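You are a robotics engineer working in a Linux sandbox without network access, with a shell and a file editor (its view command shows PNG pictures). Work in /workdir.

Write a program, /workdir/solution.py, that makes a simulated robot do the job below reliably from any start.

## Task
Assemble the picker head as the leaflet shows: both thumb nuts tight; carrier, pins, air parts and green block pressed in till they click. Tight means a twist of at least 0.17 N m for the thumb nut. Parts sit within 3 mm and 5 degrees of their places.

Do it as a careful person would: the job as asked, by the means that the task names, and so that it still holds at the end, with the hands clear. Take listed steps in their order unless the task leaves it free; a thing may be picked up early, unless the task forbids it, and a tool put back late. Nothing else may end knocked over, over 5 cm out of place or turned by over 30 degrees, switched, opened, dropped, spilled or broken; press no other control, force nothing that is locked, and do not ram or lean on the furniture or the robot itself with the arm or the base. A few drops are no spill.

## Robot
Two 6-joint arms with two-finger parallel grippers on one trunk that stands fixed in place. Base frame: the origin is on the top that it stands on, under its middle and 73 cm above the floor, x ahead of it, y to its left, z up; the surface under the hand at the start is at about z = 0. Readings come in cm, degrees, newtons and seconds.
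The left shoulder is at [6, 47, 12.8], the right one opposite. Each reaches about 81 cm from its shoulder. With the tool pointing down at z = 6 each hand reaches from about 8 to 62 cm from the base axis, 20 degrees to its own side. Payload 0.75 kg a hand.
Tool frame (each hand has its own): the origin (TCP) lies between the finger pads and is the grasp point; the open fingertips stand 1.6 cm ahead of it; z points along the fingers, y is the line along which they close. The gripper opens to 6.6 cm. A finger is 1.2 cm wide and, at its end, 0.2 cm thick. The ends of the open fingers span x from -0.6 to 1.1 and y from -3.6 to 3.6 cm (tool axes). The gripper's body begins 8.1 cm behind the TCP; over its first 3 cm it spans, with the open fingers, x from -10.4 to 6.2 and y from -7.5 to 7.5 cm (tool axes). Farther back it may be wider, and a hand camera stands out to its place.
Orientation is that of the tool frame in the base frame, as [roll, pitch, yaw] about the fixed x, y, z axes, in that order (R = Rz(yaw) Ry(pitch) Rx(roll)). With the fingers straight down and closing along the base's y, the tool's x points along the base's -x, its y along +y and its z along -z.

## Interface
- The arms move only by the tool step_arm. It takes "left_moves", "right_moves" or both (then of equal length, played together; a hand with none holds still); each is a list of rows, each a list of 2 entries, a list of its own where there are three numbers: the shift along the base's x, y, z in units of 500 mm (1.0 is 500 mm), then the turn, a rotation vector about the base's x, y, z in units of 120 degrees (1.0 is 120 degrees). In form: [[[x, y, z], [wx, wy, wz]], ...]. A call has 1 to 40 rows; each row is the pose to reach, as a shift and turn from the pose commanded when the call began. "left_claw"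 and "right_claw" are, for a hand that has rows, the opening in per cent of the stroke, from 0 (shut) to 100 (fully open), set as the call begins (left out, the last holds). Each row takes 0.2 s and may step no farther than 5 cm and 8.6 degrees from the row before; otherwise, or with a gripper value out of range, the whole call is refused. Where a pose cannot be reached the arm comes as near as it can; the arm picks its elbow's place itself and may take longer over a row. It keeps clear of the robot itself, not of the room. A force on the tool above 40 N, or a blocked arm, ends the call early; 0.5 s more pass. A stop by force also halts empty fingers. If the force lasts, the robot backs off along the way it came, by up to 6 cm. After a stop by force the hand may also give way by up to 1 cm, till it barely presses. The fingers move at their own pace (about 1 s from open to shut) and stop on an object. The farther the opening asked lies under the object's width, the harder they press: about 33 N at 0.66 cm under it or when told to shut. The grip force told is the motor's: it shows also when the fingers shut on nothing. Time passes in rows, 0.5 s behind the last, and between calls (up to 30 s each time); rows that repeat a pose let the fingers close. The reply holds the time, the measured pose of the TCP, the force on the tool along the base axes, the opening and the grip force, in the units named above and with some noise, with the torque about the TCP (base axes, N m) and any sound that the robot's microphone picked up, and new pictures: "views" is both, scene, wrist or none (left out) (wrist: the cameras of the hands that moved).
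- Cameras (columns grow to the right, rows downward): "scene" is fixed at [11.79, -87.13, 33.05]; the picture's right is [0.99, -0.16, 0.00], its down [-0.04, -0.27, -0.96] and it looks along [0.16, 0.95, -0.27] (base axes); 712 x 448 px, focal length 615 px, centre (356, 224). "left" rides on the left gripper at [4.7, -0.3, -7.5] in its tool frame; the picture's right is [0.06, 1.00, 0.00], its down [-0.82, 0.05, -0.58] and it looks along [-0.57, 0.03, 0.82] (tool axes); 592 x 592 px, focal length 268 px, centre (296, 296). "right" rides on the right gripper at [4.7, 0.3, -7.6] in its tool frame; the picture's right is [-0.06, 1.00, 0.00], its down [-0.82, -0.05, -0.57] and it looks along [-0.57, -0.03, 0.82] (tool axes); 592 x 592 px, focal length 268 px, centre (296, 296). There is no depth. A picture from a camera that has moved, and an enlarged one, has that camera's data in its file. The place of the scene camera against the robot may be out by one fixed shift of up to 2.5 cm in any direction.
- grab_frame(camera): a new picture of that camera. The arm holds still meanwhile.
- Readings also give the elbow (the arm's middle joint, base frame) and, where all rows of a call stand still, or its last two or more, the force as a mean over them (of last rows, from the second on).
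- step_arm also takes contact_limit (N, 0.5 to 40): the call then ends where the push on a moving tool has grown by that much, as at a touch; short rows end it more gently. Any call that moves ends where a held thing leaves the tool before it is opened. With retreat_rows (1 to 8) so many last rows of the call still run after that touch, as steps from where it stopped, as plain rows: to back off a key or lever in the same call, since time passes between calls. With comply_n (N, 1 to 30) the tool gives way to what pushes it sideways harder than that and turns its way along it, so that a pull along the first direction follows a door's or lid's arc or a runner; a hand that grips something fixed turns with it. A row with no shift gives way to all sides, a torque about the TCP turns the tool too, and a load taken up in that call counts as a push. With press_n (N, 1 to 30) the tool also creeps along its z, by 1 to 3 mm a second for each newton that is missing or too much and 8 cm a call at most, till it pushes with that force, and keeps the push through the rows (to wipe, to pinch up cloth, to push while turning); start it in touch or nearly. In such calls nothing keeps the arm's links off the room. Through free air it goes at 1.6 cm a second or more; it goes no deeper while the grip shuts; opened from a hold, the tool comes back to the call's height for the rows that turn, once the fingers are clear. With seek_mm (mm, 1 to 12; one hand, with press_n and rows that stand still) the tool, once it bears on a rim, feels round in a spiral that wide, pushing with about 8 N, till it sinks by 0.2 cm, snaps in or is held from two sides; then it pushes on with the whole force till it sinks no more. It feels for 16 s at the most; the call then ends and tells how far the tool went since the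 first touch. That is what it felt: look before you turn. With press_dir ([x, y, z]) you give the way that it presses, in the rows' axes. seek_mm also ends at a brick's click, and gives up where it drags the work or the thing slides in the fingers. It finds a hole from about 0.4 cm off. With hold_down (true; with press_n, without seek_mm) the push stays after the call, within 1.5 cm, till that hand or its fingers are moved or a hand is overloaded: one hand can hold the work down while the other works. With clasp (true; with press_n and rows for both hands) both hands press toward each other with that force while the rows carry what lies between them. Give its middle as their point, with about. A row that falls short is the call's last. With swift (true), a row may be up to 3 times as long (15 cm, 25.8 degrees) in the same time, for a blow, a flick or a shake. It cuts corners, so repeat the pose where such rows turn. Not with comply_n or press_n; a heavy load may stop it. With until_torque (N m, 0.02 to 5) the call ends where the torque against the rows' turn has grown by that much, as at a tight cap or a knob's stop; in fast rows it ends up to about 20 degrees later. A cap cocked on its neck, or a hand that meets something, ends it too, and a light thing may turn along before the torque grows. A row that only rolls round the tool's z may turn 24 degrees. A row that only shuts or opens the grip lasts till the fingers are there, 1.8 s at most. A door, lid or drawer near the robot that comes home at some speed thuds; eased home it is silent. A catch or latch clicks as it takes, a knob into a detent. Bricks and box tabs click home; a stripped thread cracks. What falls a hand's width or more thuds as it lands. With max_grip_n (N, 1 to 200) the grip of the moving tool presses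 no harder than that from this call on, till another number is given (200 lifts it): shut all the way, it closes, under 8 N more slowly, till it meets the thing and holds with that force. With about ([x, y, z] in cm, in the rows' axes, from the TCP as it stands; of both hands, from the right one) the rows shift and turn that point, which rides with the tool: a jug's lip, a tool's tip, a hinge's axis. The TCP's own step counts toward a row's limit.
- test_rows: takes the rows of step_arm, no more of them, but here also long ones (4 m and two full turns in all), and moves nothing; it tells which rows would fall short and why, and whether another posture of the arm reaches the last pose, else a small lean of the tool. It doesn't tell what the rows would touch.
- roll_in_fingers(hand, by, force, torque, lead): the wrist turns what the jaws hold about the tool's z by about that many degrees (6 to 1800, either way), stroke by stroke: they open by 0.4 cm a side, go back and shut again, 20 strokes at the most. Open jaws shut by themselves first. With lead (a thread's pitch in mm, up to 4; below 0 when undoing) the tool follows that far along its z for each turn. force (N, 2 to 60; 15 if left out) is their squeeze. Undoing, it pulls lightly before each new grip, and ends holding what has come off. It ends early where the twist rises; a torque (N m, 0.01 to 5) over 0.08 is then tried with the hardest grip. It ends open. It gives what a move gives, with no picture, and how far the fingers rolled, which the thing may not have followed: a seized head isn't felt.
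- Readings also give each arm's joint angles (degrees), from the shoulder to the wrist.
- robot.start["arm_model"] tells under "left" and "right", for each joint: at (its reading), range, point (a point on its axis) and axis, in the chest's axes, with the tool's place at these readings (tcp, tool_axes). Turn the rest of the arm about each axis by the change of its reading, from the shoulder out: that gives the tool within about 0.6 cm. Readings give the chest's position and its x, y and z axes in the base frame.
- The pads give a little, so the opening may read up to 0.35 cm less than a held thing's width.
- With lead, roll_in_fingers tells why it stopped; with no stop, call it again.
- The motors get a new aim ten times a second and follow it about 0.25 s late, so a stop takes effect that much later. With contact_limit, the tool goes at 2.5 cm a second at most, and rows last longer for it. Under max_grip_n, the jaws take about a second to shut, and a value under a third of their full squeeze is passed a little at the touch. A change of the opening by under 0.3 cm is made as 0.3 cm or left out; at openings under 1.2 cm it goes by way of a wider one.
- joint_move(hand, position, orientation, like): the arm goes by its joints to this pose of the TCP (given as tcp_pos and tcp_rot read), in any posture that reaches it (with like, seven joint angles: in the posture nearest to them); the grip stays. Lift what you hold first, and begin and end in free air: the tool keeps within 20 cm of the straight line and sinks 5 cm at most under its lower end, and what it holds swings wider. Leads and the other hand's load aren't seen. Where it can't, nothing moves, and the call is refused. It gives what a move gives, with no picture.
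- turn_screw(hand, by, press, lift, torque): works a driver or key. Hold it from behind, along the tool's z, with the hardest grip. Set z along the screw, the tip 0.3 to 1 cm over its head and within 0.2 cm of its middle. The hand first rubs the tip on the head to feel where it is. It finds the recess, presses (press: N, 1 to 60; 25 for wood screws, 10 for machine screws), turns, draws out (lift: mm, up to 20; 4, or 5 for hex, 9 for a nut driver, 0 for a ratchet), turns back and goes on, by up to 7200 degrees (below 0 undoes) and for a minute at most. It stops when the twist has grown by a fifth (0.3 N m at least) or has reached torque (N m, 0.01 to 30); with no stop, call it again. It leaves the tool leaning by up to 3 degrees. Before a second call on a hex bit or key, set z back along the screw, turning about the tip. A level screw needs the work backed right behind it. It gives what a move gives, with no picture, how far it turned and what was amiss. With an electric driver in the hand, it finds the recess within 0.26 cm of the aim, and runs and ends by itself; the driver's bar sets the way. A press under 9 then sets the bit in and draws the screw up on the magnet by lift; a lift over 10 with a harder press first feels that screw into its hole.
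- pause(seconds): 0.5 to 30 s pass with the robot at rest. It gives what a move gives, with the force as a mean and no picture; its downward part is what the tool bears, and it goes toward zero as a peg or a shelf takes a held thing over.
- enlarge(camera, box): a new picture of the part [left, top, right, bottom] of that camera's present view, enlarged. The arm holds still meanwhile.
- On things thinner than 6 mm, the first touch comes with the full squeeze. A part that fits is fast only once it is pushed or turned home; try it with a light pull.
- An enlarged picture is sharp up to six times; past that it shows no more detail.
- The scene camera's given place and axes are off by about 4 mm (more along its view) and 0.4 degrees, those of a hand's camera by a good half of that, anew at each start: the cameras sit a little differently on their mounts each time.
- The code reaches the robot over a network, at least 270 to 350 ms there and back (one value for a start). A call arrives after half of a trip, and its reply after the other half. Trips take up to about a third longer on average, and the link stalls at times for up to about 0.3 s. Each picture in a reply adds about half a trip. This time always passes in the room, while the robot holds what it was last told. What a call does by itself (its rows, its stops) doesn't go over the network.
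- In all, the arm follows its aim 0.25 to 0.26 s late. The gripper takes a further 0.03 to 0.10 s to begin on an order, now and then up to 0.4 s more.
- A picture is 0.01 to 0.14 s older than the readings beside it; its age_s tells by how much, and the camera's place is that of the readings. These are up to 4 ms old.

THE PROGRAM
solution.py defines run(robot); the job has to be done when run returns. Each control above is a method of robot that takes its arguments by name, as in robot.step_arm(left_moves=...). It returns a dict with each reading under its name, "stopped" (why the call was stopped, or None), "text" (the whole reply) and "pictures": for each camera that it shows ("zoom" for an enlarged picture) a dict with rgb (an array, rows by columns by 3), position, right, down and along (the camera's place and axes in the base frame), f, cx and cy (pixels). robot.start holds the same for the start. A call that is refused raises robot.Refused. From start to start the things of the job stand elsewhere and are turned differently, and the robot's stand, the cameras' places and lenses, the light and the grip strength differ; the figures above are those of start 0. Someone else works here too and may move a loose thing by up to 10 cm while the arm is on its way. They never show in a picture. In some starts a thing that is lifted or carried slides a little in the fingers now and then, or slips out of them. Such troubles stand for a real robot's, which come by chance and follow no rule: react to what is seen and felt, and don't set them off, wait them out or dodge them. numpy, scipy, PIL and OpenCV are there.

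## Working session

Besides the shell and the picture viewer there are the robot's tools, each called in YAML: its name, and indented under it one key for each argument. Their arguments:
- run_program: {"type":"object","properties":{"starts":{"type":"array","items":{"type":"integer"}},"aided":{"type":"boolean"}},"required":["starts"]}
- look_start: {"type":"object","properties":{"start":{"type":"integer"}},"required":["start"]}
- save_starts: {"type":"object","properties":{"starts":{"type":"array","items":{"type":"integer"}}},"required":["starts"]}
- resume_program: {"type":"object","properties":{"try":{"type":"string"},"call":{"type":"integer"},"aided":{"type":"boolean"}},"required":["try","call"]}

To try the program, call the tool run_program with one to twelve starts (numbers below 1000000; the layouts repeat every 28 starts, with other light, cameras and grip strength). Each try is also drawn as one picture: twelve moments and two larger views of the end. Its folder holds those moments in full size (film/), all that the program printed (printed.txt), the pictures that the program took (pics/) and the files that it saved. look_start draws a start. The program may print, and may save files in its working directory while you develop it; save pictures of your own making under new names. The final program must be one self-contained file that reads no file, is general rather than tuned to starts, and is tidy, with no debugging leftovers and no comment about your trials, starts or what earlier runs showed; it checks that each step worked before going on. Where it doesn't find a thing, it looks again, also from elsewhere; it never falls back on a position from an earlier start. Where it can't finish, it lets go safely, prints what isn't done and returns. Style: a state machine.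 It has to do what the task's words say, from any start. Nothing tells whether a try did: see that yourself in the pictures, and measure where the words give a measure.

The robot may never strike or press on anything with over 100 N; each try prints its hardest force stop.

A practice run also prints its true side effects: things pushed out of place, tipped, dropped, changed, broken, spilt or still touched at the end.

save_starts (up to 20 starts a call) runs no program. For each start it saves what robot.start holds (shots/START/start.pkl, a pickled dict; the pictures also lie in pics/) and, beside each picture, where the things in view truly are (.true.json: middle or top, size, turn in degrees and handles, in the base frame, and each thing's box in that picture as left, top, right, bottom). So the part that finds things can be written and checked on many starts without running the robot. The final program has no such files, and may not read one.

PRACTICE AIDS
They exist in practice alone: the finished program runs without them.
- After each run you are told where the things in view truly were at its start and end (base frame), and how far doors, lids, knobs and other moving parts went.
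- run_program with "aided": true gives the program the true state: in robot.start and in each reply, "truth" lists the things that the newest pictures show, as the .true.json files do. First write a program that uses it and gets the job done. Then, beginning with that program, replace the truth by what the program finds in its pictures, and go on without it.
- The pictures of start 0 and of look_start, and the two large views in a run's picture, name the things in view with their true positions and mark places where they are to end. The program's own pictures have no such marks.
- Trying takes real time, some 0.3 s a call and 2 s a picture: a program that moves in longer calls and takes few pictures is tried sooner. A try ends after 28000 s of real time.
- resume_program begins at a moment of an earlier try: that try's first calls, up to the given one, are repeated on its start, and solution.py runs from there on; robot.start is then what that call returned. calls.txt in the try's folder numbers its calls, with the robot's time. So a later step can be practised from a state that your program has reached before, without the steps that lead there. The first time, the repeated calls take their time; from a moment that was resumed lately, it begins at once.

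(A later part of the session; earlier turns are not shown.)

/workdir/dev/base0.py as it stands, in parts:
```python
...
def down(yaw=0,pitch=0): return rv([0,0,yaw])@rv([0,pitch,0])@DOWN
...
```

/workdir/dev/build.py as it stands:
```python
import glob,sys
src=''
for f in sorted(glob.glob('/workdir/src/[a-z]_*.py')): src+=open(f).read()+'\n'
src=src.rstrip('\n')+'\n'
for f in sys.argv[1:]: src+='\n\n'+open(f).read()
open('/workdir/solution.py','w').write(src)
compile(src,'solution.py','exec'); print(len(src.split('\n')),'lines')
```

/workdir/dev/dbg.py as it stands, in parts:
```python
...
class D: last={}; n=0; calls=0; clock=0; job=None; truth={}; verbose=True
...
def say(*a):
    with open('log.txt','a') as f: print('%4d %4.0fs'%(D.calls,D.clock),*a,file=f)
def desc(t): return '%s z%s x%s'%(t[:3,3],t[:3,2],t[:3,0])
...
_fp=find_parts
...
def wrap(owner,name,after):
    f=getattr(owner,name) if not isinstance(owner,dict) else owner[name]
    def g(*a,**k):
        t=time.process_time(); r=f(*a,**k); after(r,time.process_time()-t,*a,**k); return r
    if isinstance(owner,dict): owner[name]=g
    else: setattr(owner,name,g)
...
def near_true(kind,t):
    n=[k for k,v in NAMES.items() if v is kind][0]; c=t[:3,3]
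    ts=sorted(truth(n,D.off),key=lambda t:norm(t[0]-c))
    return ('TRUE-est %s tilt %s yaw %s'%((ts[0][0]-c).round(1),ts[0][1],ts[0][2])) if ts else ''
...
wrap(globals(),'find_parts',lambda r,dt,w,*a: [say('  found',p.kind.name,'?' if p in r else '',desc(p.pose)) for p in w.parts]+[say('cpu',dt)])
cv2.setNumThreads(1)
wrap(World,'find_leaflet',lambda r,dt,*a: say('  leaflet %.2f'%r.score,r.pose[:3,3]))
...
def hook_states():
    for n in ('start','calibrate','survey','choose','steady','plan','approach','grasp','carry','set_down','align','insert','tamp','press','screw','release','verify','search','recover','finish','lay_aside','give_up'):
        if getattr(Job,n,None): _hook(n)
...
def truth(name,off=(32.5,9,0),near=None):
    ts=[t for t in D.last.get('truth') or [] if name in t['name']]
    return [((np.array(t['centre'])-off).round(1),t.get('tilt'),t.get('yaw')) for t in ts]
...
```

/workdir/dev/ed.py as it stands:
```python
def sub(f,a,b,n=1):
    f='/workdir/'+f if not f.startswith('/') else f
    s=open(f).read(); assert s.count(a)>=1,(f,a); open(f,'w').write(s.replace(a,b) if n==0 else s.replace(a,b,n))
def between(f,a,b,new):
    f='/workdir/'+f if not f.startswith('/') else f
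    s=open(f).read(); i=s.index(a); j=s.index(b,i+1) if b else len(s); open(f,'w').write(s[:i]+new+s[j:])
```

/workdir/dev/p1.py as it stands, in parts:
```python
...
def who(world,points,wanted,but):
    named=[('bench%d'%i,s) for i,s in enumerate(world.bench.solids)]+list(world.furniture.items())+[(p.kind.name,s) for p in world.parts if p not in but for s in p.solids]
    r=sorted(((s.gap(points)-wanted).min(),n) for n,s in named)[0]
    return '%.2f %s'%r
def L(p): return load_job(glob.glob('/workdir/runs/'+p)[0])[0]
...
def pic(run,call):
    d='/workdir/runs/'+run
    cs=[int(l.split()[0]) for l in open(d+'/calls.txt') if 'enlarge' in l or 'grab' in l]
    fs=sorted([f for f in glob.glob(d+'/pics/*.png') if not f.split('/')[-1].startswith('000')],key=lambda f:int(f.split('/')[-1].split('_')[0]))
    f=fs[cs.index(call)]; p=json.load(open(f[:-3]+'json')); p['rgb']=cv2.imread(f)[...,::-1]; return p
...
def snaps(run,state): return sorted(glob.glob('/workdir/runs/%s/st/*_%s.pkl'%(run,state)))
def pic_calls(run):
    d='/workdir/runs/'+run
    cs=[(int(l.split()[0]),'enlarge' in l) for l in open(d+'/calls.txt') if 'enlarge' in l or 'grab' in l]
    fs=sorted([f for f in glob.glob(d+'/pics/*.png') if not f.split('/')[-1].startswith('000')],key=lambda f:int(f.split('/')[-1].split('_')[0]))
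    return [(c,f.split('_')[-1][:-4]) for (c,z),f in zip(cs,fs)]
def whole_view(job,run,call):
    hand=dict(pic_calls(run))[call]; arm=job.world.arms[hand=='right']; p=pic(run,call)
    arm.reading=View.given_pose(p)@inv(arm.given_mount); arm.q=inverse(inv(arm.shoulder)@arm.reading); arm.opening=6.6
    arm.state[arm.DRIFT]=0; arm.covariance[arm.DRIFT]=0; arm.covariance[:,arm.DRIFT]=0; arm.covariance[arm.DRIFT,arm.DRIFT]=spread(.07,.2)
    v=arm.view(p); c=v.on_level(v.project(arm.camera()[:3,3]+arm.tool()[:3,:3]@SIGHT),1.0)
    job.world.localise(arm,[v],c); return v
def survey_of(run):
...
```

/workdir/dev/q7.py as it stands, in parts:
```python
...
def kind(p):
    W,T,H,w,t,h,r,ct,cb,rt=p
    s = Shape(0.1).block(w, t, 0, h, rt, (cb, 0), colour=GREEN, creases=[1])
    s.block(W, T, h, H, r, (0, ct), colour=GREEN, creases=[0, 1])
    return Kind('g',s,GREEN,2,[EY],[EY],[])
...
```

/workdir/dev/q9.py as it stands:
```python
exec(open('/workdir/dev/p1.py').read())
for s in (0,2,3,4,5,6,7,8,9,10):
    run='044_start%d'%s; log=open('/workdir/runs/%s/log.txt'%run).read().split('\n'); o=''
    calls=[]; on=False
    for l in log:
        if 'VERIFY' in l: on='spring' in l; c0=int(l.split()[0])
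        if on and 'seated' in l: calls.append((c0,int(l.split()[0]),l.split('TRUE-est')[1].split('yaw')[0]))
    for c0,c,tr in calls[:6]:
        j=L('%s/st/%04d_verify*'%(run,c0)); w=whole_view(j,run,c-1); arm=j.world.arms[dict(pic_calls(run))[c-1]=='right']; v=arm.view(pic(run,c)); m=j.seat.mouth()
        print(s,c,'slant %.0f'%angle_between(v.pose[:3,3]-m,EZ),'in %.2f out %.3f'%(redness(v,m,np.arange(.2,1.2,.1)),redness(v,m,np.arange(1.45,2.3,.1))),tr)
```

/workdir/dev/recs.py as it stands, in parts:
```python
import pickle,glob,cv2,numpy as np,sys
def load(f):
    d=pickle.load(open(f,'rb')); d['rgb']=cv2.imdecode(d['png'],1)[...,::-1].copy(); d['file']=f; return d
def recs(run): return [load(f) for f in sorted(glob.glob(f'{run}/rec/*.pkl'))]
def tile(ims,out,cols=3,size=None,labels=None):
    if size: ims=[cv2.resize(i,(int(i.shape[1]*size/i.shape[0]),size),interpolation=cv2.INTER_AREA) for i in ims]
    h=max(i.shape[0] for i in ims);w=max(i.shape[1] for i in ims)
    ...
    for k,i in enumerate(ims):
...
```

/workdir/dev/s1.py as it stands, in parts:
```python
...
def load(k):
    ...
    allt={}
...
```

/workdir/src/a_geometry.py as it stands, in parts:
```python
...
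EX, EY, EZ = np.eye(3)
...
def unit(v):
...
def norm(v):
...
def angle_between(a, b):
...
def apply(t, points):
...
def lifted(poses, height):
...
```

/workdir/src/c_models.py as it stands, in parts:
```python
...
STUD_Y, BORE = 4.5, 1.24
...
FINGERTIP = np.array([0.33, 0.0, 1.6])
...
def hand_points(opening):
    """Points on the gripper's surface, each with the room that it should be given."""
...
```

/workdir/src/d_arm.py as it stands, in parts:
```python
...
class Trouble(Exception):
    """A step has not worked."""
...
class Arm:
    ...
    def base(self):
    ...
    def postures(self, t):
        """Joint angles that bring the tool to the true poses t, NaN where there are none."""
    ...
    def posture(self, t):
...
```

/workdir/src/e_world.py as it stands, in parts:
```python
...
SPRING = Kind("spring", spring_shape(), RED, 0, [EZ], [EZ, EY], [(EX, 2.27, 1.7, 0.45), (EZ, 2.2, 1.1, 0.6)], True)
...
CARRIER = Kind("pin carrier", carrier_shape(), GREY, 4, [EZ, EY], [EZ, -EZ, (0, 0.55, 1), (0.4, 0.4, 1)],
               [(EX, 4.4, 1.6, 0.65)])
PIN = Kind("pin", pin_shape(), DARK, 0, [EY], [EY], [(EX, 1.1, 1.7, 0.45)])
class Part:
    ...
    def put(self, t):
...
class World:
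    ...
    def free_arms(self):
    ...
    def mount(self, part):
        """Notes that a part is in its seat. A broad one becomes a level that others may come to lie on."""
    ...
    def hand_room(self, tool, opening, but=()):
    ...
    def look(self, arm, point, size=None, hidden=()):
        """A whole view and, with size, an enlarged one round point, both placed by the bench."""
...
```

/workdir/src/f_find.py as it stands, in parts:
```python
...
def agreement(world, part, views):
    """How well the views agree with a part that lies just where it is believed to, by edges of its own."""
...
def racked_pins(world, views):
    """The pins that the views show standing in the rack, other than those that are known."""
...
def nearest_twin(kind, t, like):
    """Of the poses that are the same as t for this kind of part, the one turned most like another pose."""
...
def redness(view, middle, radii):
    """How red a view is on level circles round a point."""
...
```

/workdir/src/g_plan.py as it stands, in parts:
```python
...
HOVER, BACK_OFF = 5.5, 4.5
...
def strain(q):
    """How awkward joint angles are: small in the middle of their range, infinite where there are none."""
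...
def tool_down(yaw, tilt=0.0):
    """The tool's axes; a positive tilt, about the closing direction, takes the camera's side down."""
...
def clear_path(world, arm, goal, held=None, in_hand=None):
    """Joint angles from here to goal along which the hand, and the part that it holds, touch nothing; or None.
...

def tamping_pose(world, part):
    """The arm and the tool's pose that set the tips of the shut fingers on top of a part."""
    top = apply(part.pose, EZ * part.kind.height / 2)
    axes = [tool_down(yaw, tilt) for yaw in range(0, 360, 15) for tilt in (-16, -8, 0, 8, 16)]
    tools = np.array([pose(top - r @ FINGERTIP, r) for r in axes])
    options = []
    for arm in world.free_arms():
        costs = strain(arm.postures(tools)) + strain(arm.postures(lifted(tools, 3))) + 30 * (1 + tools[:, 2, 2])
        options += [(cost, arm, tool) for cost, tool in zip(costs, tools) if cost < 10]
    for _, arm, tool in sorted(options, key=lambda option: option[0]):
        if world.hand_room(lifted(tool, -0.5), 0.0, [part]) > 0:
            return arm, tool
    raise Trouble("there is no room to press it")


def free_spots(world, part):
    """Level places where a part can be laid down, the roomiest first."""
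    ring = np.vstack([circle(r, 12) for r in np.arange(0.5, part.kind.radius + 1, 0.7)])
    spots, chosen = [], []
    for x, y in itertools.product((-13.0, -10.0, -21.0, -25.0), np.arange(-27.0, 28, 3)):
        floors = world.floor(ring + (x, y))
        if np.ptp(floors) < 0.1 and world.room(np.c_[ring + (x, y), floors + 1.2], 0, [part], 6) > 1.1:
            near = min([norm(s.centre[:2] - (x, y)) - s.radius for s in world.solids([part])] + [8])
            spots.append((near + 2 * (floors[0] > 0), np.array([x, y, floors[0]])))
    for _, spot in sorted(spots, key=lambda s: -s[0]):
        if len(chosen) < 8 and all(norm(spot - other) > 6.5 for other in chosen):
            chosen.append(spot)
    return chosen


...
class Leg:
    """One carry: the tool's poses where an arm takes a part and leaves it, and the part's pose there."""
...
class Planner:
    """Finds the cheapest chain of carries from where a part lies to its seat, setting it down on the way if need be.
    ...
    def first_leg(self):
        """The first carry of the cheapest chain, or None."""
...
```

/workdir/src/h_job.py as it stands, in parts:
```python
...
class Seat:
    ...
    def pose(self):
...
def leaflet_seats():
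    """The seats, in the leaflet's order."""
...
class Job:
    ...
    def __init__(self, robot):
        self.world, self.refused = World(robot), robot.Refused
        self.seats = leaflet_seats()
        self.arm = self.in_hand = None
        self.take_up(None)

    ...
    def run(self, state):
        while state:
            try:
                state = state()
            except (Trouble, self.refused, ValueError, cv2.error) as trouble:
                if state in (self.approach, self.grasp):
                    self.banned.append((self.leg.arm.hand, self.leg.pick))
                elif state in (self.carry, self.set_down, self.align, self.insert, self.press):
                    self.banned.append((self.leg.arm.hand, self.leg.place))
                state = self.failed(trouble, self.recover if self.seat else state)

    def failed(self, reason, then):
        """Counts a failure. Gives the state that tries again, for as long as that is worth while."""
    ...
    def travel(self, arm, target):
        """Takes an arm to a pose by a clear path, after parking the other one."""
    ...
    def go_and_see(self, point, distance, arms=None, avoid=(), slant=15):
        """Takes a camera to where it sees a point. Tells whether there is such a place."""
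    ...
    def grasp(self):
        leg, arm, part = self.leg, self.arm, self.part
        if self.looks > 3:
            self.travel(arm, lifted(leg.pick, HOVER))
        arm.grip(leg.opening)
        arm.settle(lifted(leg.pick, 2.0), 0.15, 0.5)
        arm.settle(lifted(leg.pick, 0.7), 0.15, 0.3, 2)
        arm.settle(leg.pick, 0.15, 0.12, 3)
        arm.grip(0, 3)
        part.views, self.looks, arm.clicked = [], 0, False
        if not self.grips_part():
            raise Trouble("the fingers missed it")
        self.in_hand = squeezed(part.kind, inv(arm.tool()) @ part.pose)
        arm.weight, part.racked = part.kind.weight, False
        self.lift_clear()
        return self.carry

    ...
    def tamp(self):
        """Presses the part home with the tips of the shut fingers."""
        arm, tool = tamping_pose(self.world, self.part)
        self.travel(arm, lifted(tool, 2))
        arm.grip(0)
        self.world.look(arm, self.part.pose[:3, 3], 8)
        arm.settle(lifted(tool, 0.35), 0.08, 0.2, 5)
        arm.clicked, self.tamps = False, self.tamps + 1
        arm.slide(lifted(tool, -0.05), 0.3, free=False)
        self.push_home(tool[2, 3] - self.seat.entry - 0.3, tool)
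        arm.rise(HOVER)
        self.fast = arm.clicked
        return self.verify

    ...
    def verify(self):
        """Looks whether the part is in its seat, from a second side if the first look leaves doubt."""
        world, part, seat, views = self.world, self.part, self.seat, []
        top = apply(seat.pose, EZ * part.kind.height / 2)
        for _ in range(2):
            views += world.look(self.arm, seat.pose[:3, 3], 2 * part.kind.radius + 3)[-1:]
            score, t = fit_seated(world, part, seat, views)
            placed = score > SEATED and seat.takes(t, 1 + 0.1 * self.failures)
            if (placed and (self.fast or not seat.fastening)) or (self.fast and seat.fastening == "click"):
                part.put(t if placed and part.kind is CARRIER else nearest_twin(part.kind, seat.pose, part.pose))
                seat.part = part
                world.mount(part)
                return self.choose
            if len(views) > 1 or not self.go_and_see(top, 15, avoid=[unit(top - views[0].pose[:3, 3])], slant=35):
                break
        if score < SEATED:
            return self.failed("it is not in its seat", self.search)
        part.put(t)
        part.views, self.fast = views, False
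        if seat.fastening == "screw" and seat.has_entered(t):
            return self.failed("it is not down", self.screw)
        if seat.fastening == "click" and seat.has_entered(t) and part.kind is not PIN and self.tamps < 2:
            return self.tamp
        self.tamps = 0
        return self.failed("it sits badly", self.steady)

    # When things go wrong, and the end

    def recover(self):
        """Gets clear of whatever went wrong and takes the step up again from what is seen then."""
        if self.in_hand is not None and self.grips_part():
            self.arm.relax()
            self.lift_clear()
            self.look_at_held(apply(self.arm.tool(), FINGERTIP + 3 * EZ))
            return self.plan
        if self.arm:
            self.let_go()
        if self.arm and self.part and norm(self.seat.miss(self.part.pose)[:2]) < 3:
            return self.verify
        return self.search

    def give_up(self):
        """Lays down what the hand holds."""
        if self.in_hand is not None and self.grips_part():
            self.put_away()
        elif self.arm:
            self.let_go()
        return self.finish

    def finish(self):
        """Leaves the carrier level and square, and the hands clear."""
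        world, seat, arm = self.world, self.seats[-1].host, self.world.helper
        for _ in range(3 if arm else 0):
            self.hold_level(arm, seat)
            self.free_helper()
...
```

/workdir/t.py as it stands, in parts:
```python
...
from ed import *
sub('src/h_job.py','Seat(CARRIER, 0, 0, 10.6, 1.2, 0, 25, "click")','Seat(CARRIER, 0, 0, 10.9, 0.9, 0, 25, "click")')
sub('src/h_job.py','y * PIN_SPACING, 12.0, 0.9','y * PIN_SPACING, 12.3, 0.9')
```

```bash
cd /workdir; cat src/e_world.py; cat dev/ed.py dev/go.sh dev/lg.sh dev/sum.sh
```

```text
# ----------------------------------------------------------------------------
# What the robot knows of its bench, and how it looks at it.
# ----------------------------------------------------------------------------

class Kind:
    """A kind of part.

    fold: how many turns about its axis are alike (0: all); flips: whether both ends are alike.
    rests: its directions that point up when the robot lays it down; ups: those that may be found pointing up.
    likenesses: poses in its own frame that look much like it at a glance.
    holds: where it is gripped, as closing direction, width, height over its foot and the fingertips' reach past that.
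    A grip from end to end serves only to get it out of a tight spot.
    """

    def __init__(self, name, shape, hue, fold, rests, ups, holds, flips=False, likenesses=(), weight=0.0):
        self.name, self.shape, self.hue, self.fold, self.flips = name, shape.centred(), hue, fold, flips
        self.likenesses, self.weight = [np.eye(4), *likenesses], weight
        self.rests, self.ups, self.holds = [unit(up) for up in rests], [unit(up) for up in ups], holds
        self.corners = np.vstack([s.corners for s in shape.solids])
        self.height, self.radius = np.ptp(self.corners[:, 2]), np.linalg.norm(self.corners, axis=1).max()
        edges = shape.edges[:, :3]
        self.points = edges[np.unique(np.rint(edges / 0.4), axis=0, return_index=True)[1]]

    def rolling(self, t):
        """The covariance of its pose t that comes from its being round."""
        return block_diag(np.zeros((3, 3)), np.outer(t[:3, 2], t[:3, 2]) * (0 if self.fold else 0.1))

    def twins(self):
        """The turns that leave it as it is."""
        turns = [turn(EZ, a) for a in range(0, 360, 360 // (self.fold or 24))]
        return np.array([pose(r=r @ flip) for r in turns for flip in (np.eye(3), turn(EX, 180))[:1 + self.flips]])

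    def yaws(self, up, step):
        """The headings that differ when it lies with this direction up."""
        if abs(up[2]) > 0.9:
            return np.arange(0, 360 / self.fold, step) if self.fold else [0]
        return np.arange(0, 180 if self.flips else 360, step)


HEX_ROLLS = [pose(r=turn(EZ, degrees)) for degrees in (20, 40)]
QUARTER_TURNS = [pose(r=turn(EY, degrees)) for degrees in (90, 180, 270)]
PLATE_HOLDS = [(EX, 5.2, 0.4, 0.6), (EX, 5.2, 0.4, 0.3)]
FITTING = Kind("air fitting", fitting_shape(), BLUE, 0, [EY], [EY, EZ, -EZ],
               [(EX, 1.4, 2.55, 0.35), (EZ, 3.48, 1.74, 0.35)], likenesses=HEX_ROLLS)
SILENCER = Kind("air silencer", silencer_shape(), WARM, 0, [EY], [EY, EZ],
                [(EX, 1.3, 2.5, 0.35), (EZ, 3.58, 1.79, 0.35)], likenesses=HEX_ROLLS)
TERMINAL = Kind("green block", terminal_shape(), GREEN, 2, [EY, EX], [EY, EX, EZ, -EZ],
                [(EX, 3.0, 2.05, 0.4), (EY, 1.5, 2.05, 0.5), (EZ, 3.1, 1.55, 0.4)], likenesses=QUARTER_TURNS)
READER = Kind("code reader", reader_shape(), WARM, 2, [EZ, EY, EX], [EZ, EY, EX, -EZ],
              [(EX, 3.0, 3.4, 0.7), (EY, 2.4, 3.4, 0.8), (EZ, 5.2, 2.6, 0.6)])
INSULATOR = Kind("insulating plate", stack_shape(0.8, WARM), WARM, 2, [EZ], [EZ], PLATE_HOLDS, True, weight=0.5)
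CYLINDER = Kind("cylinder block", stack_shape(4.6, GREY, BORE), GREY, 2, [EZ], [EZ], [(EX, 5.2, 3.0, 1.1)], weight=4.0)
SPRING = Kind("spring", spring_shape(), RED, 0, [EZ], [EZ, EY], [(EX, 2.27, 1.7, 0.45), (EZ, 2.2, 1.1, 0.6)], True)
PISTON = Kind("piston", piston_shape(), WARM, 0, [EZ], [EZ, (0, 1, -0.15)], [(EX, 1.2, 4.0, 0.4)], weight=0.6)
END_PLATE = Kind("end plate", stack_shape(0.8, DARK, 0.7, 0.7), DARK, 2, [EZ], [EZ], PLATE_HOLDS, True, weight=1.0)
NUT = Kind("thumb nut", nut_shape(), WARM, 0, [EZ, EY], [EZ, EY, -EZ], [(EX, 2.47, 1.05, 0.8)],
           likenesses=[pose(0.5 * EZ, turn(EX, 180))])
CARRIER = Kind("pin carrier", carrier_shape(), GREY, 4, [EZ, EY], [EZ, -EZ, (0, 0.55, 1), (0.4, 0.4, 1)],
               [(EX, 4.4, 1.6, 0.65)])
PIN = Kind("pin", pin_shape(), DARK, 0, [EY], [EY], [(EX, 1.1, 1.7, 0.45)])


class Part:
    """One part: where it was last seen, the views that showed it there, and whether it is mounted or in the rack."""

    def __init__(self, kind, t, views=(), racked=False):
        self.kind, self.views, self.racked, self.mounted = kind, list(views), racked, False
        self.put(t)

    def put(self, t):
        self.pose = t
        self.solids = [s.moved(t) for s in self.kind.shape.solids]

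    def overlaps(self, other):
        return any(np.mean(np.min([s.gap(apply(a.pose, a.kind.points)) for s in b.solids], 0) < 0.1) > 0.25
                   for a, b in ((self, other), (other, self)))


class World:
    def __init__(self, robot):
        self.arms = [Arm(robot, "left"), Arm(robot, "right")]
        self.flange, self.bench, self.leaflet = flange_shape(), bench_shape(), leaflet_shape()
        self.parts = []
        self.furniture, self.levels = {}, np.array(LEVELS)
        self.helper, self.helper_solids = None, []

    def free_arms(self):
        return [arm for arm in self.arms if arm is not self.helper]

    def solids(self, but=()):
        return self.helper_solids + [s for part in self.parts if part not in but for s in part.solids]

    def uprights(self):
        return [solid for name, solid in self.furniture.items() if name in ("left", "right", "mast")]

    def blockers(self, but=()):
        """Everything that is known to hide what lies behind it."""
        return self.bench.solids + self.uprights() + [self.furniture["leaflet"]] + self.solids(but)

    def admits(self, part):
        """Whether a part can be where it seems to be, rather than inside the robot or on the leaflet's pictures."""
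        return (all(solid.gap(part.pose[:3, 3]) > 0.5 * part.kind.radius for solid in self.uprights())
                and self.furniture["leaflet"].gap(apply(part.pose, part.kind.points)).min() > -0.7)

    def unexplained(self, views, but=()):
        """Copies of the views in which the edges of the bench and of known parts count for little."""
        known = [(self.bench, np.eye(4))] + [(part.kind.shape, part.pose) for part in self.parts if part not in but]
        return [without_edges(view, known) for view in views]

    def floor(self, points):
        """The height of the bench under each point."""
        over = (np.abs(points[:, None, :2] - self.levels[:, :2]) < self.levels[:, 2:4] / 2).all(-1)
        return self.levels[over.argmax(1), 4]

    def mount(self, part):
        """Notes that a part is in its seat. A broad one becomes a level that others may come to lie on."""
        part.mounted = True
        low, high = part.kind.corners.min(0), part.kind.corners.max(0)
        if min(high[:2] - low[:2]) > 4:
            self.levels = np.vstack([(0, 0, *(high - low)[:2], part.pose[2, 3] + high[2]), self.levels])

    def lowered(self, kind, t):
        """The pose t, shifted up or down till the part touches the bench."""
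        points = apply(t, kind.points)
        return shifted(t, EZ * (self.floor(points) - points[:, 2]).max())

    def settled(self, kind, t):
        """The pose t, tipped over the bench's steps till the part's middle lies lowest."""
        axes, t = np.c_[circle(1, 8), np.zeros(8)], self.lowered(kind, t)
        for degrees in (8, 8, 8, 8, 4, 4, 4, 2, 2, 1):
            trials = [self.lowered(kind, pose(t[:3, 3], turn(axis, degrees) @ t[:3, :3])) for axis in axes]
            t = min([t] + trials, key=lambda u: u[2, 3] + 0.004 * (u is not t))
        return t

    def room(self, points, wanted=0.0, but=(), far=2.5):
        """The least gap between the points and anything else, beyond the gap that each point wants."""
        solids = self.bench.solids + list(self.furniture.values()) + self.solids(but)
        wanted = np.broadcast_to(wanted, len(points))
        least = min(far, (points[:, 2] - wanted).min())
        bounds = np.array([s.bounds for s in solids]) + [[-far - 1], [far + 1]]
        for k in np.flatnonzero(((bounds[:, 0] < points.max(0)) & (bounds[:, 1] > points.min(0))).all(1)):
            near = ((points > bounds[k, 0]) & (points < bounds[k, 1])).all(1)
            if near.any():
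                least = min(least, (solids[k].gap(points[near]) - wanted[near]).min())
        return least

    def hand_room(self, tool, opening, but=()):
        points, wanted = hand_points(round(opening * 5) / 5)
        return self.room(apply(tool, points), wanted, but)

    # Where the hands and their cameras are

    def find_bench(self, arm, yaws):
        """Looks for the flange, at these headings, in the arm's present view and anchors the bench frame on it."""
        view = arm.shoot()
        middles = np.array([(x, y, 0.0) for x in range(16, 60, 8) for y in range(-24, 25, 8)])
        matches = [match_on_level(self.flange, pose(p, turn(EZ, yaw)), [view], 4.8, 0.3, grain=0.3)
                   for p in middles[view.shows(middles)] for yaw in yaws]
        fits = [fit_shape(self.bench, t, [view], spread(1.5, 4), blur=(6, 5, 4, 3, 2, 1.5))
                for _, t in sorted(matches, key=lambda m: -m[0])[:6]]
        best = max(fits, key=lambda f: f.score * min(1.0, f.count / 150))
        if best.score < 0.5 or best.count < 100:
            return False
        stand = inv(pose(best.pose[:3, 3] * (1, 1, 0), turn(EZ, heading_of(best.pose))))
        for each in self.arms:
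            each.stand = stand
            self.furniture[each.hand] = column(*each.base()[:2, 3], 10, 22)
        self.furniture["mast"] = column(*stand[:2, 3], 5.5, 70)
        self.furniture["leaflet"] = Solid.around([(x, y, z) for x, z in ((11, 0), (26, 27), (35, 0)) for y in (-38, 38)])
        self.furniture["cloth"] = Solid.box((-16, 1), (-58, -36), (0, 4.5))
        return True

    def find_leaflet(self, views):
        """Replaces the room that is left for the leaflet by its true place."""
        matches = [match_on_level(self.leaflet, pose((15, y, 0), turn(EZ, yaw)), views, 4, 0, self.solids(), 0.25)
                   for y in (-16, -8, 0, 8, 16) for yaw in range(-8, 9, 2)]
        fits = [fit_shape(self.leaflet, t, views, spread((0.5, 0.5, 0.03), (0.3, 1, 2)), blur=(5, 3, 2, 1.5))
                for _, t in sorted(matches, key=lambda m: -m[0])[:4]]
        best = max(fits, key=lambda f: f.score)
        if best.score > 0.45:
            self.furniture["leaflet"] = self.leaflet.solids[0].moved(best.pose)
        return best

    def calibrate_mount(self, arm):
        """Finds how the camera sits on the hand from the edges of the fingers."""
        whole = arm.shoot()
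        views = [whole, arm.zoom(whole, apply(arm.tool(), FINGERTIP), arm.opening + 3)]
        sensitivity = np.zeros((6, len(arm.state)))
        sensitivity[:, arm.MOUNT] = about(arm.given_mount[:3, 3], np.eye(3), np.zeros(3))
        for view in views:
            view.pose, view.blinds = arm.mount(), []
        prior = sensitivity @ arm.covariance @ sensitivity.T
        fingers = finger_outline(arm.opening)
        fit = fit_shape(fingers, np.eye(4), views[:1], prior, blur=(8, 6, 4, 3, 2))
        fit = fit_shape(fingers, fit.pose, views, prior, blur=(3, 2, 1.5), prior=np.eye(4))
        if fit.score > 0.4:
            arm.learn(sensitivity, twist_between(np.eye(4), inv(fit.pose)), fit.information)
        return fit

    def localise(self, arm, views, centre, hidden=()):
        """Corrects the arm's calibration, and so the poses of views from one place, by the bench in them."""
        whole, blockers = views[0], self.solids() + list(hidden)
        sensitivity = arm.sensitivity(centre)
        prior = sensitivity @ arm.covariance @ sensitivity.T
        per_cm = whole.f / norm(centre - whole.pose[:3, 3])
        doubt = per_cm * math.sqrt(np.trace(prior[:3, :3]) + 50 * np.trace(prior[3:, 3:]))
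        starts = [np.eye(4)]
        if doubt > 4:
            starts += self._slid_benches(whole, centre, doubt, blockers)
        blur = [b for b in (8, 6, 4, 3, 2) if b < doubt + 2] + [1.5]
        fits = [fit_shape(self.bench, t, [whole], prior, blockers, blur, np.eye(4), centre, 250) for t in starts]
        fit = max(fits, key=lambda f: f.score)
        blur = (3, 2, 1.4) if len(views) > 1 else (1.2,)
        fit = fit_shape(self.bench, fit.pose, views, prior, blockers, blur, np.eye(4), centre)
        if fit.score > 0.3 and fit.count > 15:
            back = inv(fit.pose)
            arm.learn(sensitivity, np.r_[apply(back, centre) - centre, rotvec(back)], fit.information)
            for view in views:
                view.pose = arm.camera()
        return fit

    def _slid_benches(self, view, centre, doubt, blockers):
        """Poses of the bench, rolled and slid across the picture, that match its edges best."""
        eye, found = view.pose[:3, 3], []
        for roll in (-6, -3, 0, 3, 6) if doubt > 10 else (0,):
            t = twisted(np.eye(4), np.r_[0, 0, 0, unit(centre - eye) * math.radians(roll)], eye)
            reach = int(min(1.2 * doubt + 3, 40))
            score, slide = best_slide(slide_scores(self.bench, t, view, reach, 2, 0, blockers, 200), 2, 2 * reach)
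            shift = view.pose[:3, :2] @ slide * apply(inv(view.pose), centre)[2] / view.f
            found.append((score, shifted(t, shift)))
        return [t for _, t in sorted(found, key=lambda m: -m[0])[:2]]

    def look(self, arm, point, size=None, hidden=()):
        """A whole view and, with size, an enlarged one round point, both placed by the bench."""
        views = [arm.shoot()]
        if size:
            views.append(arm.zoom(views[0], point, size))
        self.localise(arm, views, point, hidden)
        return views
def sub(f,a,b,n=1):
    f='/workdir/'+f if not f.startswith('/') else f
    s=open(f).read(); assert s.count(a)>=1,(f,a); open(f,'w').write(s.replace(a,b) if n==0 else s.replace(a,b,n))
def between(f,a,b,new):
    f='/workdir/'+f if not f.startswith('/') else f
    s=open(f).read(); i=s.index(a); j=s.index(b,i+1) if b else len(s); open(f,'w').write(s[:i]+new+s[j:])
#!/bin/bash
# usage: go.sh snapshot stop-expression [extra file]
cd /workdir; f=$(ls runs/$1); echo "SNAP='/workdir/$f'; STOP=lambda job,state: $2" > dev/_cfg.py
python dev/build.py dev/dbg.py dev/_cfg.py dev/x5.py $3
#!/bin/bash
# usage: lg.sh [from-call] [grep -v pattern] [dir]
d=${3:-$(ls -d /workdir/runs/* | tail -1)}
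awk -v c=${1:-0} '$1>=c' $d/log.txt | grep -v -E "${2:-xxxx}" | sed -E 's/ +/ /g; s/\[ /[/g; s/ \]/]/g' | cut -c1-220
#!/bin/bash
# usage: sum.sh run-number
for d in /workdir/runs/$1_*; do echo "== $(basename $d) $(grep CHOOSE $d/log.txt | tail -1 | sed -E 's/ +/ /g')"; grep -E "FAILED|END |Error|POP" $d/log.txt | sed -E "s/ +/ /g; s/\[ /[/g; s/ \]/]/g; s/Trouble//; s/; the commanded pose is now the measured one//; s/piston.*carrier/carrier/" | cut -c1-${2:-200}; done
```

```bash
cd /workdir; python dev/build.py dev/dbg.py; timeout 500 python dev/q9.py; cat dev/sheet.py
```

```text
2742 lines
0 330 slant 26 in 0.23 out 0.000  [ 0.1  0.1 -0. ] tilt 0 
2 323 slant 22 in 0.00 out 0.000  [ 0.  0. -0.] tilt 0 
2 327 slant 42 in 0.34 out 0.000  [ 0.  0. -0.] tilt 0 
3 322 slant 16 in 0.37 out 0.142  [ 0.  -0.3  3.1] tilt 42 
3 325 slant 34 in 0.91 out 0.277  [ 0.  -0.3  3.1] tilt 42 
3 330 slant 24 in 0.97 out 0.167  [ 0.  -0.3  3.1] tilt 42 
3 333 slant 44 in 0.89 out 0.172  [ 0.  -0.3  3.1] tilt 42 
3 337 slant 44 in 0.90 out 0.214  [ 0.  -0.3  3.1] tilt 42 
3 340 slant 34 in 0.91 out 0.278  [ 0.  -0.3  3.1] tilt 42 
4 376 slant 18 in 0.01 out 0.000  [ 0.  -0.1 -0. ] tilt 0 
5 361 slant 10 in 0.25 out 0.000  [ 0.1  0.  -0. ] tilt 180 
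5 365 slant 44 in 0.22 out 0.000  [ 0.1  0.  -0. ] tilt 180 
6 338 slant 16 in 0.40 out 0.000  [ 0.1  0.1 -0. ] tilt 180 
6 342 slant 43 in 0.29 out 0.000  [ 0.1  0.1 -0. ] tilt 180 
7 479 slant 17 in 0.07 out 0.000  [ 0.  -0.1 -0. ] tilt 0 
7 482 slant 34 in 0.31 out 0.000  [ 0.  -0.1 -0. ] tilt 0 
7 487 slant 24 in 0.44 out 0.000  [ 0.  -0.1 -0. ] tilt 0 
8 317 slant 7 in 0.73 out 0.082  [-0.2  0.   3. ] tilt 22 
9 450 slant 15 in 0.03 out 0.000  [ 0.  0. -0.] tilt 0 
9 453 slant 44 in 0.12 out 0.000  [ 0.  0. -0.] tilt 0 
10 509 slant 18 in 0.00 out 0.000  [ 0.  -0.1 -0. ] tilt 0 
10 512 slant 45 in 0.12 out 0.000  [ 0.  -0.1 -0. ] tilt 0 
import sys,glob,cv2
sys.path.insert(0,'/workdir/dev')
from recs import tile
fs=[]
cols=int(sys.argv[1]); size=int(sys.argv[2])
for a in sys.argv[3:]: fs+=sorted(glob.glob(a))
tile([cv2.imread(f)[...,::-1] for f in fs],'/workdir/pics/a.png',cols,size)
print(len(fs))
```

```bash
cd /workdir; cat > /tmp/e.py <<'EOF'
exec(open('/workdir/dev/ed.py').read())
f='src/h_job.py'
sub(f,'''        leg, arm, part = self.leg, self.arm, self.part
        if self.looks > 3:''','''        leg, arm, part = self.leg, self.leg.arm, self.part
        if self.looks > 3:''')
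sub(f,'''        top = apply(seat.pose, EZ * part.kind.height / 2)
        for _ in range(2):
            views +=''','''        if part.kind is SPRING:
            return self.verify_spring
        top = apply(seat.pose, EZ * part.kind.height / 2)
        for _ in range(2):
            views +=''')
sub(f,'''                part.put(t if placed and part.kind is CARRIER else nearest_twin(part.kind, seat.pose, part.pose))
                seat.part = part
                world.mount(part)
                return self.choose
''','''                return self.accept(t if placed and part.kind is CARRIER else seat.pose)
''')
sub(f,'''        return self.failed("it sits badly", self.steady)
''','''        return self.failed("it sits badly", self.steady)

    def verify_spring(self):
        """Looks from several sides whether the spring's red shows in the bore, and nowhere beside it."""
        mouth, sights, inside, outside = self.seat.mouth(), [], 0.0, 0.0
        while len(sights) < 2 + (inside < 0.05):
            if sights and not self.go_and_see(mouth, 15, avoid=sights, slant=30):
                break
            view = self.world.look(self.arm, mouth, 8)[-1]
            sights.append(unit(mouth - view.pose[:3, 3]))
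            inside = max(inside, redness(view, mouth, np.arange(0.2, BORE, 0.1)))
            outside = max(outside, redness(view, mouth, np.arange(0.2, 1.1, 0.1) + BORE))
        if inside > 0.05 and outside < 0.02:
            return self.accept(self.seat.pose)
        return self.failed("it is not down in the bore", self.pull_out if inside > 0.25 else self.search)

    def pull_out(self):
        """Takes a spring that is cocked in the bore's mouth and lays it aside."""
        self.part.put(lifted(self.seat.pose, self.seat.drop))
        self.leg.pick, self.leg.opening, self.looks = self.leg.place, 4.8, 4
        self.grasp()
        return self.lay_aside

    def accept(self, t):
        """Notes that the part is mounted, at pose t."""
        self.part.put(nearest_twin(self.part.kind, t, self.part.pose))
        self.seat.part = self.part
        self.world.mount(self.part)
        return self.choose
''')
sub('dev/dbg.py',"'lay_aside','give_up')","'lay_aside','give_up','verify_spring','pull_out')")
sub('dev/dbg.py',"cv2.setNumThreads(1)","wrap(globals(),'redness',lambda r,dt,v,m,radii: say('    redness %.1f: %.3f'%(radii[0],r),near_true(SPRING,D.job.seat.pose)))\ncv2.setNumThreads(1)")
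EOF
python /tmp/e.py; python dev/build.py dev/dbg.py
cat > dev/q10.py <<'EOF'
exec(open('/workdir/dev/p1.py').read())
for s in (0,2,3,4,5,6,7,8,9,10):
    run='044_start%d'%s; log=open('/workdir/runs/%s/log.txt'%run).read().split('\n'); o=''
    calls=[]; on=False
    for l in log:
        if 'VERIFY' in l: on='cylinder' in l; c0=int(l.split()[0])
        if on and 'seated' in l: calls.append((c0,int(l.split()[0]),l.split('TRUE-est')[1].split('yaw')[0]))
    for c0,c,tr in calls[:6]:
        j=L('%s/st/%04d_verify*'%(run,c0)); w=whole_view(j,run,c-1); arm=j.world.arms[dict(pic_calls(run))[c-1]=='right']; v=arm.view(pic(run,c)); m=j.seats[6].mouth()
        print(s,c,'slant %.0f'%angle_between(v.pose[:3,3]-m,EZ),'in %.2f out %.3f'%(redness(v,m,np.arange(.2,1.2,.1)),redness(v,m,np.arange(1.45,2.3,.1))),tr)
EOF
timeout 500 python dev/q10.py
```

```text
2770 lines
0 304 slant 8 in 0.00 out 0.000  [0.1 0.  0. ] tilt 0 
2 296 slant 31 in 0.00 out 0.000  [0. 0. 0.] tilt 0 
3 291 slant 25 in 0.00 out 0.000  [ 0.  -0.1  0. ] tilt 0 
4 347 slant 16 in 0.00 out 0.000  [0. 0. 0.] tilt 0 
5 323 slant 8 in 0.00 out 0.000  [0.1 0.  0. ] tilt 0 
6 315 slant 20 in 0.00 out 0.000  [0. 0. 0.] tilt 0 
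7 455 slant 20 in 0.00 out 0.000  [0. 0. 0.] tilt 0 
8 276 slant 20 in 0.00 out 0.000  [0. 0. 0.] tilt 0 
9 394 slant 20 in 0.00 out 0.000  [0. 0. 0.] tilt 0 
10 473 slant 20 in 0.00 out 0.000  [0. 0. 0.] tilt 0 
```

```bash
cd /workdir; cat > /tmp/e.py <<'EOF'
exec(open('/workdir/dev/ed.py').read())
f='src/h_job.py'
between('src/g_plan.py','def tamping_pose','def free_spots','''def upright_pose(world, part, tip, opening, travel):
    """An arm and an upright pose of its tool, with the fingertips at a point on a part and room to travel down."""
    axes = [tool_down(yaw, tilt) for yaw in range(0, 360, 15) for tilt in (-16, -8, 0, 8, 16)]
    tools = np.array([pose(tip - r @ FINGERTIP, r) for r in axes])
    options = []
    for arm in world.free_arms():
        costs = strain(arm.postures(tools)) + strain(arm.postures(lifted(tools, 3))) + 30 * (1 + tools[:, 2, 2])
        options += [(cost, arm, tool) for cost, tool in zip(costs, tools) if cost < 10]
    for _, arm, tool in sorted(options, key=lambda option: option[0]):
        if world.hand_room(lifted(tool, -travel), opening, [part]) > 0:
            return arm, tool
    raise Trouble("the fingers have no room on it")


''')
sub(f,'''        arm, tool = tamping_pose(self.world, self.part)
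''','''        top = apply(self.part.pose, EZ * self.part.kind.height / 2)
        arm, tool = upright_pose(self.world, self.part, top, 0.0, 0.5)
''')
between(f,'    def pull_out','    def accept','''    def pull_out(self):
        """Takes a spring that is cocked in the bore's mouth and lays it aside."""
        self.part.put(lifted(self.seat.pose, self.seat.drop))
        arm, tool = upright_pose(self.world, self.part, self.seat.mouth() + 0.3 * EZ, 4.8, 0.1)
        self.leg = Leg(self.part, arm, tool, 4.8, 2.5, tool, self.part.pose, False, 0.0)
        self.travel(arm, lifted(tool, HOVER))
        self.grasp()
        return self.lay_aside

''')
sub(f,'''        leg, arm, part = self.leg, self.leg.arm, self.part''','''        leg, arm, part = self.leg, self.arm, self.part''')
sub(f,'''        self.world, self.refused = World(robot), robot.Refused
        self.seats = leaflet_seats()
''','''        self.world, self.seats = World(robot), leaflet_seats()
''')
sub(f,'''except (Trouble, self.refused, ValueError, cv2.error) as trouble:''','''except Exception as trouble:''')
EOF
python /tmp/e.py; python dev/build.py dev/dbg.py
cat > dev/q11.py <<'EOF'
exec(open('/workdir/dev/p1.py').read())
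import time
def plan(j,holder=None):
    t=time.time(); p=j.part
    leg=Planner(j.world,p,j.seat,2.0,[],holder).first_leg()
    print(p.kind.name,desc(p.pose),'->',leg and (leg.arm.hand,round(leg.cost,1),leg.final,desc(leg.pick),leg.opening,leg.width),'%.1fs'%(time.time()-t))
    return leg
j=L('044_start7/st/0181_recover*'); plan(j)
for f in snaps('044_start10','recover')+snaps('044_start10','search'): print(f)
j=L('044_start7/st/0279_recover*'); leg=plan(j,j.arm)
j=L('044_start3/st/0322_verify*' if glob.glob('/workdir/runs/044_start3/st/0322_verify*') else snaps('044_start3','verify')[-1][14:])
print(j.seat.kind.name); a,t=upright_pose(j.world,j.part,j.seat.mouth()+0.3*EZ,4.8,0.1); print(a.hand,desc(t))
EOF
timeout 500 python dev/q11.py; sh dev/lg.sh 255 'slide|localise' runs/044_start10 | head -40
```

```text
2771 lines
green block [ -5.8  -16.5    1.61] z[ 0.22 -0.98 -0.01] x[0.98 0.22 0.02] -> ('right', np.float64(8.7), False, '[ -6.15 -16.58   2.8 ] z[ 0.02  0.01 -1.  ] x[0.98 0.22 0.02]', np.float64(4.6), np.float64(3.1)) 1.1s
/workdir/runs/044_start10/st/0224_recover.pkl
/workdir/runs/044_start10/st/0252_recover.pkl
/workdir/runs/044_start10/st/0277_recover.pkl
/workdir/runs/044_start10/st/0383_recover.pkl
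/workdir/runs/044_start10/st/0440_recover.pkl
/workdir/runs/044_start10/st/0061_search.pkl
/workdir/runs/044_start10/st/0280_search.pkl
/workdir/runs/044_start10/st/0476_search.pkl
green block [-13.4  -12.14   1.69] z[-0.98 -0.15 -0.08] x[ 0.15 -0.99  0.05] -> ('right', np.float64(5.3), False, '[-14.75 -12.04   7.98] z[ 0.83  0.11 -0.54] x[-0.53 -0.11 -0.84]', 6.6, np.float64(3.0900000000000003)) 0.5s
spring
left [0.33 0.   9.9 ] z[ 0.  0. -1.] x[-1.  0.  0.]
 256 580s held 0.59 change [0.01 -0. -0.01 -0.18 -0.09 -0.21] cpu 0.3
 256 580s miss [-0.02 0.14 2.34 3.21 0.06 0.3] TRUE-est [0.02 0.16 -0.06] tilt 7 yaw -90.0
 256 580s PLAN green block 
 256 580s leg green block right cost 6.9 final 1 pick [2.58 -8.75 6.94] z[0. 0.79 -0.62] x[-0. -0.62 -0.79] open 6.6 place [2.6 -8.82 4.63] z[0.01 0.75 -0.66] x[-0.01 -0.66 -0.75] cpu 0.4
 256 580s CARRY green block 
 259 585s held 0.61 change [-0.01 0. 0.02 0.15 0.09 0.09] cpu 0.2
 259 585s miss [-0.02 -0.05 3.5 -0.25 0.29 -0.24] TRUE-est [0.02 0.15 -0.03] tilt 4 yaw -91.0
 259 585s ALIGN green block 
 262 589s held 0.59 change [0.01 -0. -0.01 -0.1 0.12 0.01] cpu 0.3
 262 589s miss [-0.01 0.02 1.89 0.03 -0.07 0.16] TRUE-est [0.01 0.18 -0.12] tilt 4 yaw -90.0
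 262 589s INSERT green block 
 265 597s PRESS green block 
 266 598s push 4 miss [0.02 -0.25 0.73 0.22 0.1 -0.11] F [6. 3. 9.] TRUE-est [-0.02 0.15 -0.06] tilt 3 yaw -91.0
 267 600s push 8 miss [-0. -0.25 0.54 0.33 0.22 -0.08] F [-3. -2. 12.] TRUE-est [0. 0.15 -0.06] tilt 3 yaw -91.0
 268 602s ! step_arm None | heard: snap
 268 602s push 12 miss [-0.05 -0.21 0.12 0.23 0.43 -0.07] F [4. 4. 15.] TRUE-est [0.05 0.21 -0.04] tilt 3 yaw -91.0
 269 603s RELEASE green block 
 271 606s grip 3.68 -> 3.68 0.0
 272 609s VERIFY green block 
 274 609s seated 0.82 miss [-0.03 -0.07 0.03 -3.13 0.06 -0.23] TRUE-est [0. 0. 0.1] tilt 3 yaw -90.0 cpu 0.2
 274 609s CHOOSE green block 04:51
 274 609s STEADY code reader 
 274 609s PLAN code reader 
 274 609s leg code reader right cost 21.6 final 0 pick [2.18 -35.57 2.33] z[-0.02 -0.31 -0.95] x[-0.2 -0.93 0.31] open 3.9 place [-9.95 -23.73 3.02] z[0.04 0.25 -0.97] x[0.17 0.95 0.26] cpu 0.4
 274 609s APPROACH code reader 
 277 617s recognise code reader 0.88 [2.32 -35.38 1.56] z[-0.19 -0.98 0.04] x[-0.01 0.04 1.] TRUE-est [-0. -0. -0.1] tilt 90 yaw 169.0 cpu 2.5
 277 617s agree code reader 0.90
 277 617s PLAN code reader 
 277 617s FAILED 1 Trouble('no grip takes it to its seat') -> recover
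 277 617s RECOVER code reader 
 279 624s grip 4.48 -> 4.48 0.1
 280 628s SEARCH code reader 
 282 631s sightings code reader 0.93[2.3 -35.3 1.6] 0.58[-7.7 -35.5 3.] 0.42[-5.3 -39.4 2.9] 0.37[-5.8 -40.9 3.] cpu 4
 285 648s recognise code reader 0.88 [2.28 -35.31 1.59] z[-0.19 -0.98 0.] x[0. 0. 1.] TRUE-est [0. -0.1 -0.1] tilt 90 yaw 169.0 cpu 1.2
 285 648s agree code reader 0.85
 285 648s STEADY code reader 
 285 648s PLAN code reader 
 285 648s leg code reader right cost 18.8 final 0 pick [2.23 -35.58 2.28] z[-0.05 -0.26 -0.96] x[-0.18 -0.95 0.26] open 3.9 place [-9.95 -23.73 3.02] z[0.04 0.25 -0.97] x[0.17 0.95 0.26] cpu 0.4
 285 648s APPROACH code reader 
 288 655s recognise code reader 0.86 [2.28 -35.32 1.6] z[-0.19 -0.98 0.01] x[0.01 0. 1.] TRUE-est [0. -0.1 -0.1] tilt 90 yaw 169.0 cpu 2.0
```

```bash
cd /workdir; cat > dev/q11.py <<'EOF'
exec(open('/workdir/dev/p1.py').read())
import time
def plan(j,holder=None):
    t=time.time(); p=j.part
    leg=Planner(j.world,p,j.seat,2.0,[],holder).first_leg()
    print(p.kind.name,desc(p.pose),'->',leg and (leg.arm.hand,round(leg.cost,1),leg.final,desc(leg.pick),leg.opening,leg.width),'%.1fs'%(time.time()-t))
    return leg
j=L('044_start10/st/0277_recover*'); leg=plan(j)
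pts,w=hand_points(round(leg.opening*5)/5); print(who(j.world,apply(leg.pick,pts),w,[j.part]))
print(j.world.arms[1].base()[:3,3])
j=L('044_start7/st/0279_recover*'); leg=plan(j,j.arm)
print(desc(leg.place)); g=j.arm.posture(lifted(leg.place,3)); print(clear_path(j.world,j.arm,g,j.part,j.in_hand) is not None)
EOF
timeout 500 python dev/q11.py; ls runs/044_start10 runs/044_start10/film | head -40
```

```text
code reader [  2.32 -35.38   1.56] z[-0.19 -0.98  0.04] x[-0.01  0.04  1.  ] -> ('right', np.float64(11.3), False, '[  3.08 -35.49   2.27] z[-0.48  0.06 -0.87] x[-0.86  0.18  0.48]', np.float64(6.0), np.float64(5.2)) 0.5s
-0.01 cloth
[-36.27 -56.3   12.84]
green block [-13.4  -12.14   1.69] z[-0.98 -0.15 -0.08] x[ 0.15 -0.99  0.05] -> ('right', np.float64(5.3), False, '[-14.75 -12.04   7.98] z[ 0.83  0.11 -0.54] x[-0.53 -0.11 -0.84]', 6.6, np.float64(3.0900000000000003)) 0.5s
[-13.78 -12.16   7.96] z[ 0.78  0.15 -0.61] x[-0.6  -0.09 -0.79]
True
runs/044_start10:
calls.txt
dbg
film
film.png
log.txt
pics
printed.txt
solution.py
st

runs/044_start10/film:
00_0s.png
01_59s.png
02_103s.png
03_229s.png
04_373s.png
05_514s.png
06_800s.png
07_1054s.png
08_1311s.png
09_1630s.png
10_1917s.png
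11_2336s.png
```

```bash
cd /workdir; cat > dev/q12.py <<'EOF'
exec(open('/workdir/dev/p1.py').read())
import time,sys
for s in sys.argv[1:]:
    run='044_start%s'%s
    j,views=survey_of(run); w=j.world; w.parts=[]
    t=time.process_time()
    w.parts+=racked_pins(w,views)
    scores={}
    kinds=[seat.kind for seat in j.seats if seat.kind is not PIN]
    d=_fp(w,kinds,views)
    tr=json.load(open('/workdir/shots/%s/truth.json'%s)) if os.path.exists('/workdir/shots/%s/truth.json'%s) else None
    old=[l.split('found')[1] for l in open('/workdir/runs/%s/log.txt'%run) if ' found' in l and 'FAILED' not in l]
    oldp=[(l.split('[')[0].strip(' ?'),np.array(l.split('[')[1].split(']')[0].split(),float)) for l in old]
    print('==',s,'cpu %.0f'%(time.process_time()-t),len(w.parts),'old',len(oldp))
    for p in w.parts:
        dist=min([norm(c-p.pose[:3,3]) for n,c in oldp if n==p.kind.name] or [99])
        if p in d or dist>0.5: print('  ',p.kind.name,'?' if p in d else '',desc(p.pose),'d_old %.1f'%dist,'%.2f'%agreement(w,p,p.views) if p.views else '')
EOF
(timeout 560 python dev/q12.py 0 2 3 4 5 > /tmp/a.txt 2>&1 &) ; timeout 560 python dev/q12.py 6 7 8 9 10; cat /tmp/a.txt
```

```text
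(no output)
```

```bash
cd /workdir; sleep 20; cat /tmp/a.txt; ls -la dev/cache; top -bn1 | head -15
```

```text
total 45508
drwxr-xr-x 2 agent agent    4096 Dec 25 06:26 .
drwxr-xr-x 3 agent agent    4096 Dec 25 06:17 ..
-rw-r--r-- 1 agent agent 6250226 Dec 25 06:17 044_start0.pkl
-rw-r--r-- 1 agent agent 6448110 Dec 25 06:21 044_start2.pkl
-rw-r--r-- 1 agent agent 7046741 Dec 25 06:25 044_start3.pkl
-rw-r--r-- 1 agent agent 6225701 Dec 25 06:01 044_start4.pkl
-rw-r--r-- 1 agent agent 6950561 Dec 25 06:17 044_start6.pkl
-rw-r--r-- 1 agent agent 6934381 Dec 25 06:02 044_start7.pkl
-rw-r--r-- 1 agent agent 6728314 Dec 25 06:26 044_start8.pkl
top - 06:28:54 up  8:59,  0 users,  load average: 1.02, 1.59, 1.23
Tasks: 83 total, 1 running, 82 sleep, 0 d-sleep, 0 stopped, 0 zombie
%Cpu(s):  0.0 us,  4.8 sy,  0.0 ni, 95.2 id,  0.0 wa,  0.0 hi,  0.0 si,  0.0 st 
MiB Mem :   3984.7 total,   2739.8 free,    393.6 used,   1095.1 buff/cache     
MiB Swap:      0.0 total,      0.0 free,      0.0 used.   3591.1 avail Mem 

  PID USER      PR  NI    VIRT    RES    SHR S  %CPU  %MEM     TIME+ COMMAND
    1 root      10 -10   67428  14368   9888 S   0.0   0.4   2:35.65 process_a+
    2 root      20   0       0      0      0 S   0.0   0.0   0:00.01 kthreadd
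    3 root      20   0       0      0      0 S   0.0   0.0   0:00.00 pool_work+
    4 root       0 -20       0      0      0 I   0.0   0.0   0:00.00 kworker/R+
    5 root       0 -20       0      0      0 I   0.0   0.0   0:00.00 kworker/R+
    6 root       0 -20       0      0      0 I   0.0   0.0   0:00.00 kworker/R+
    7 root       0 -20       0      0      0 I   0.0   0.0   0:00.00 kworker/R+
    8 root       0 -20       0      0      0 I   0.0   0.0   0:00.00 kworker/R+
```

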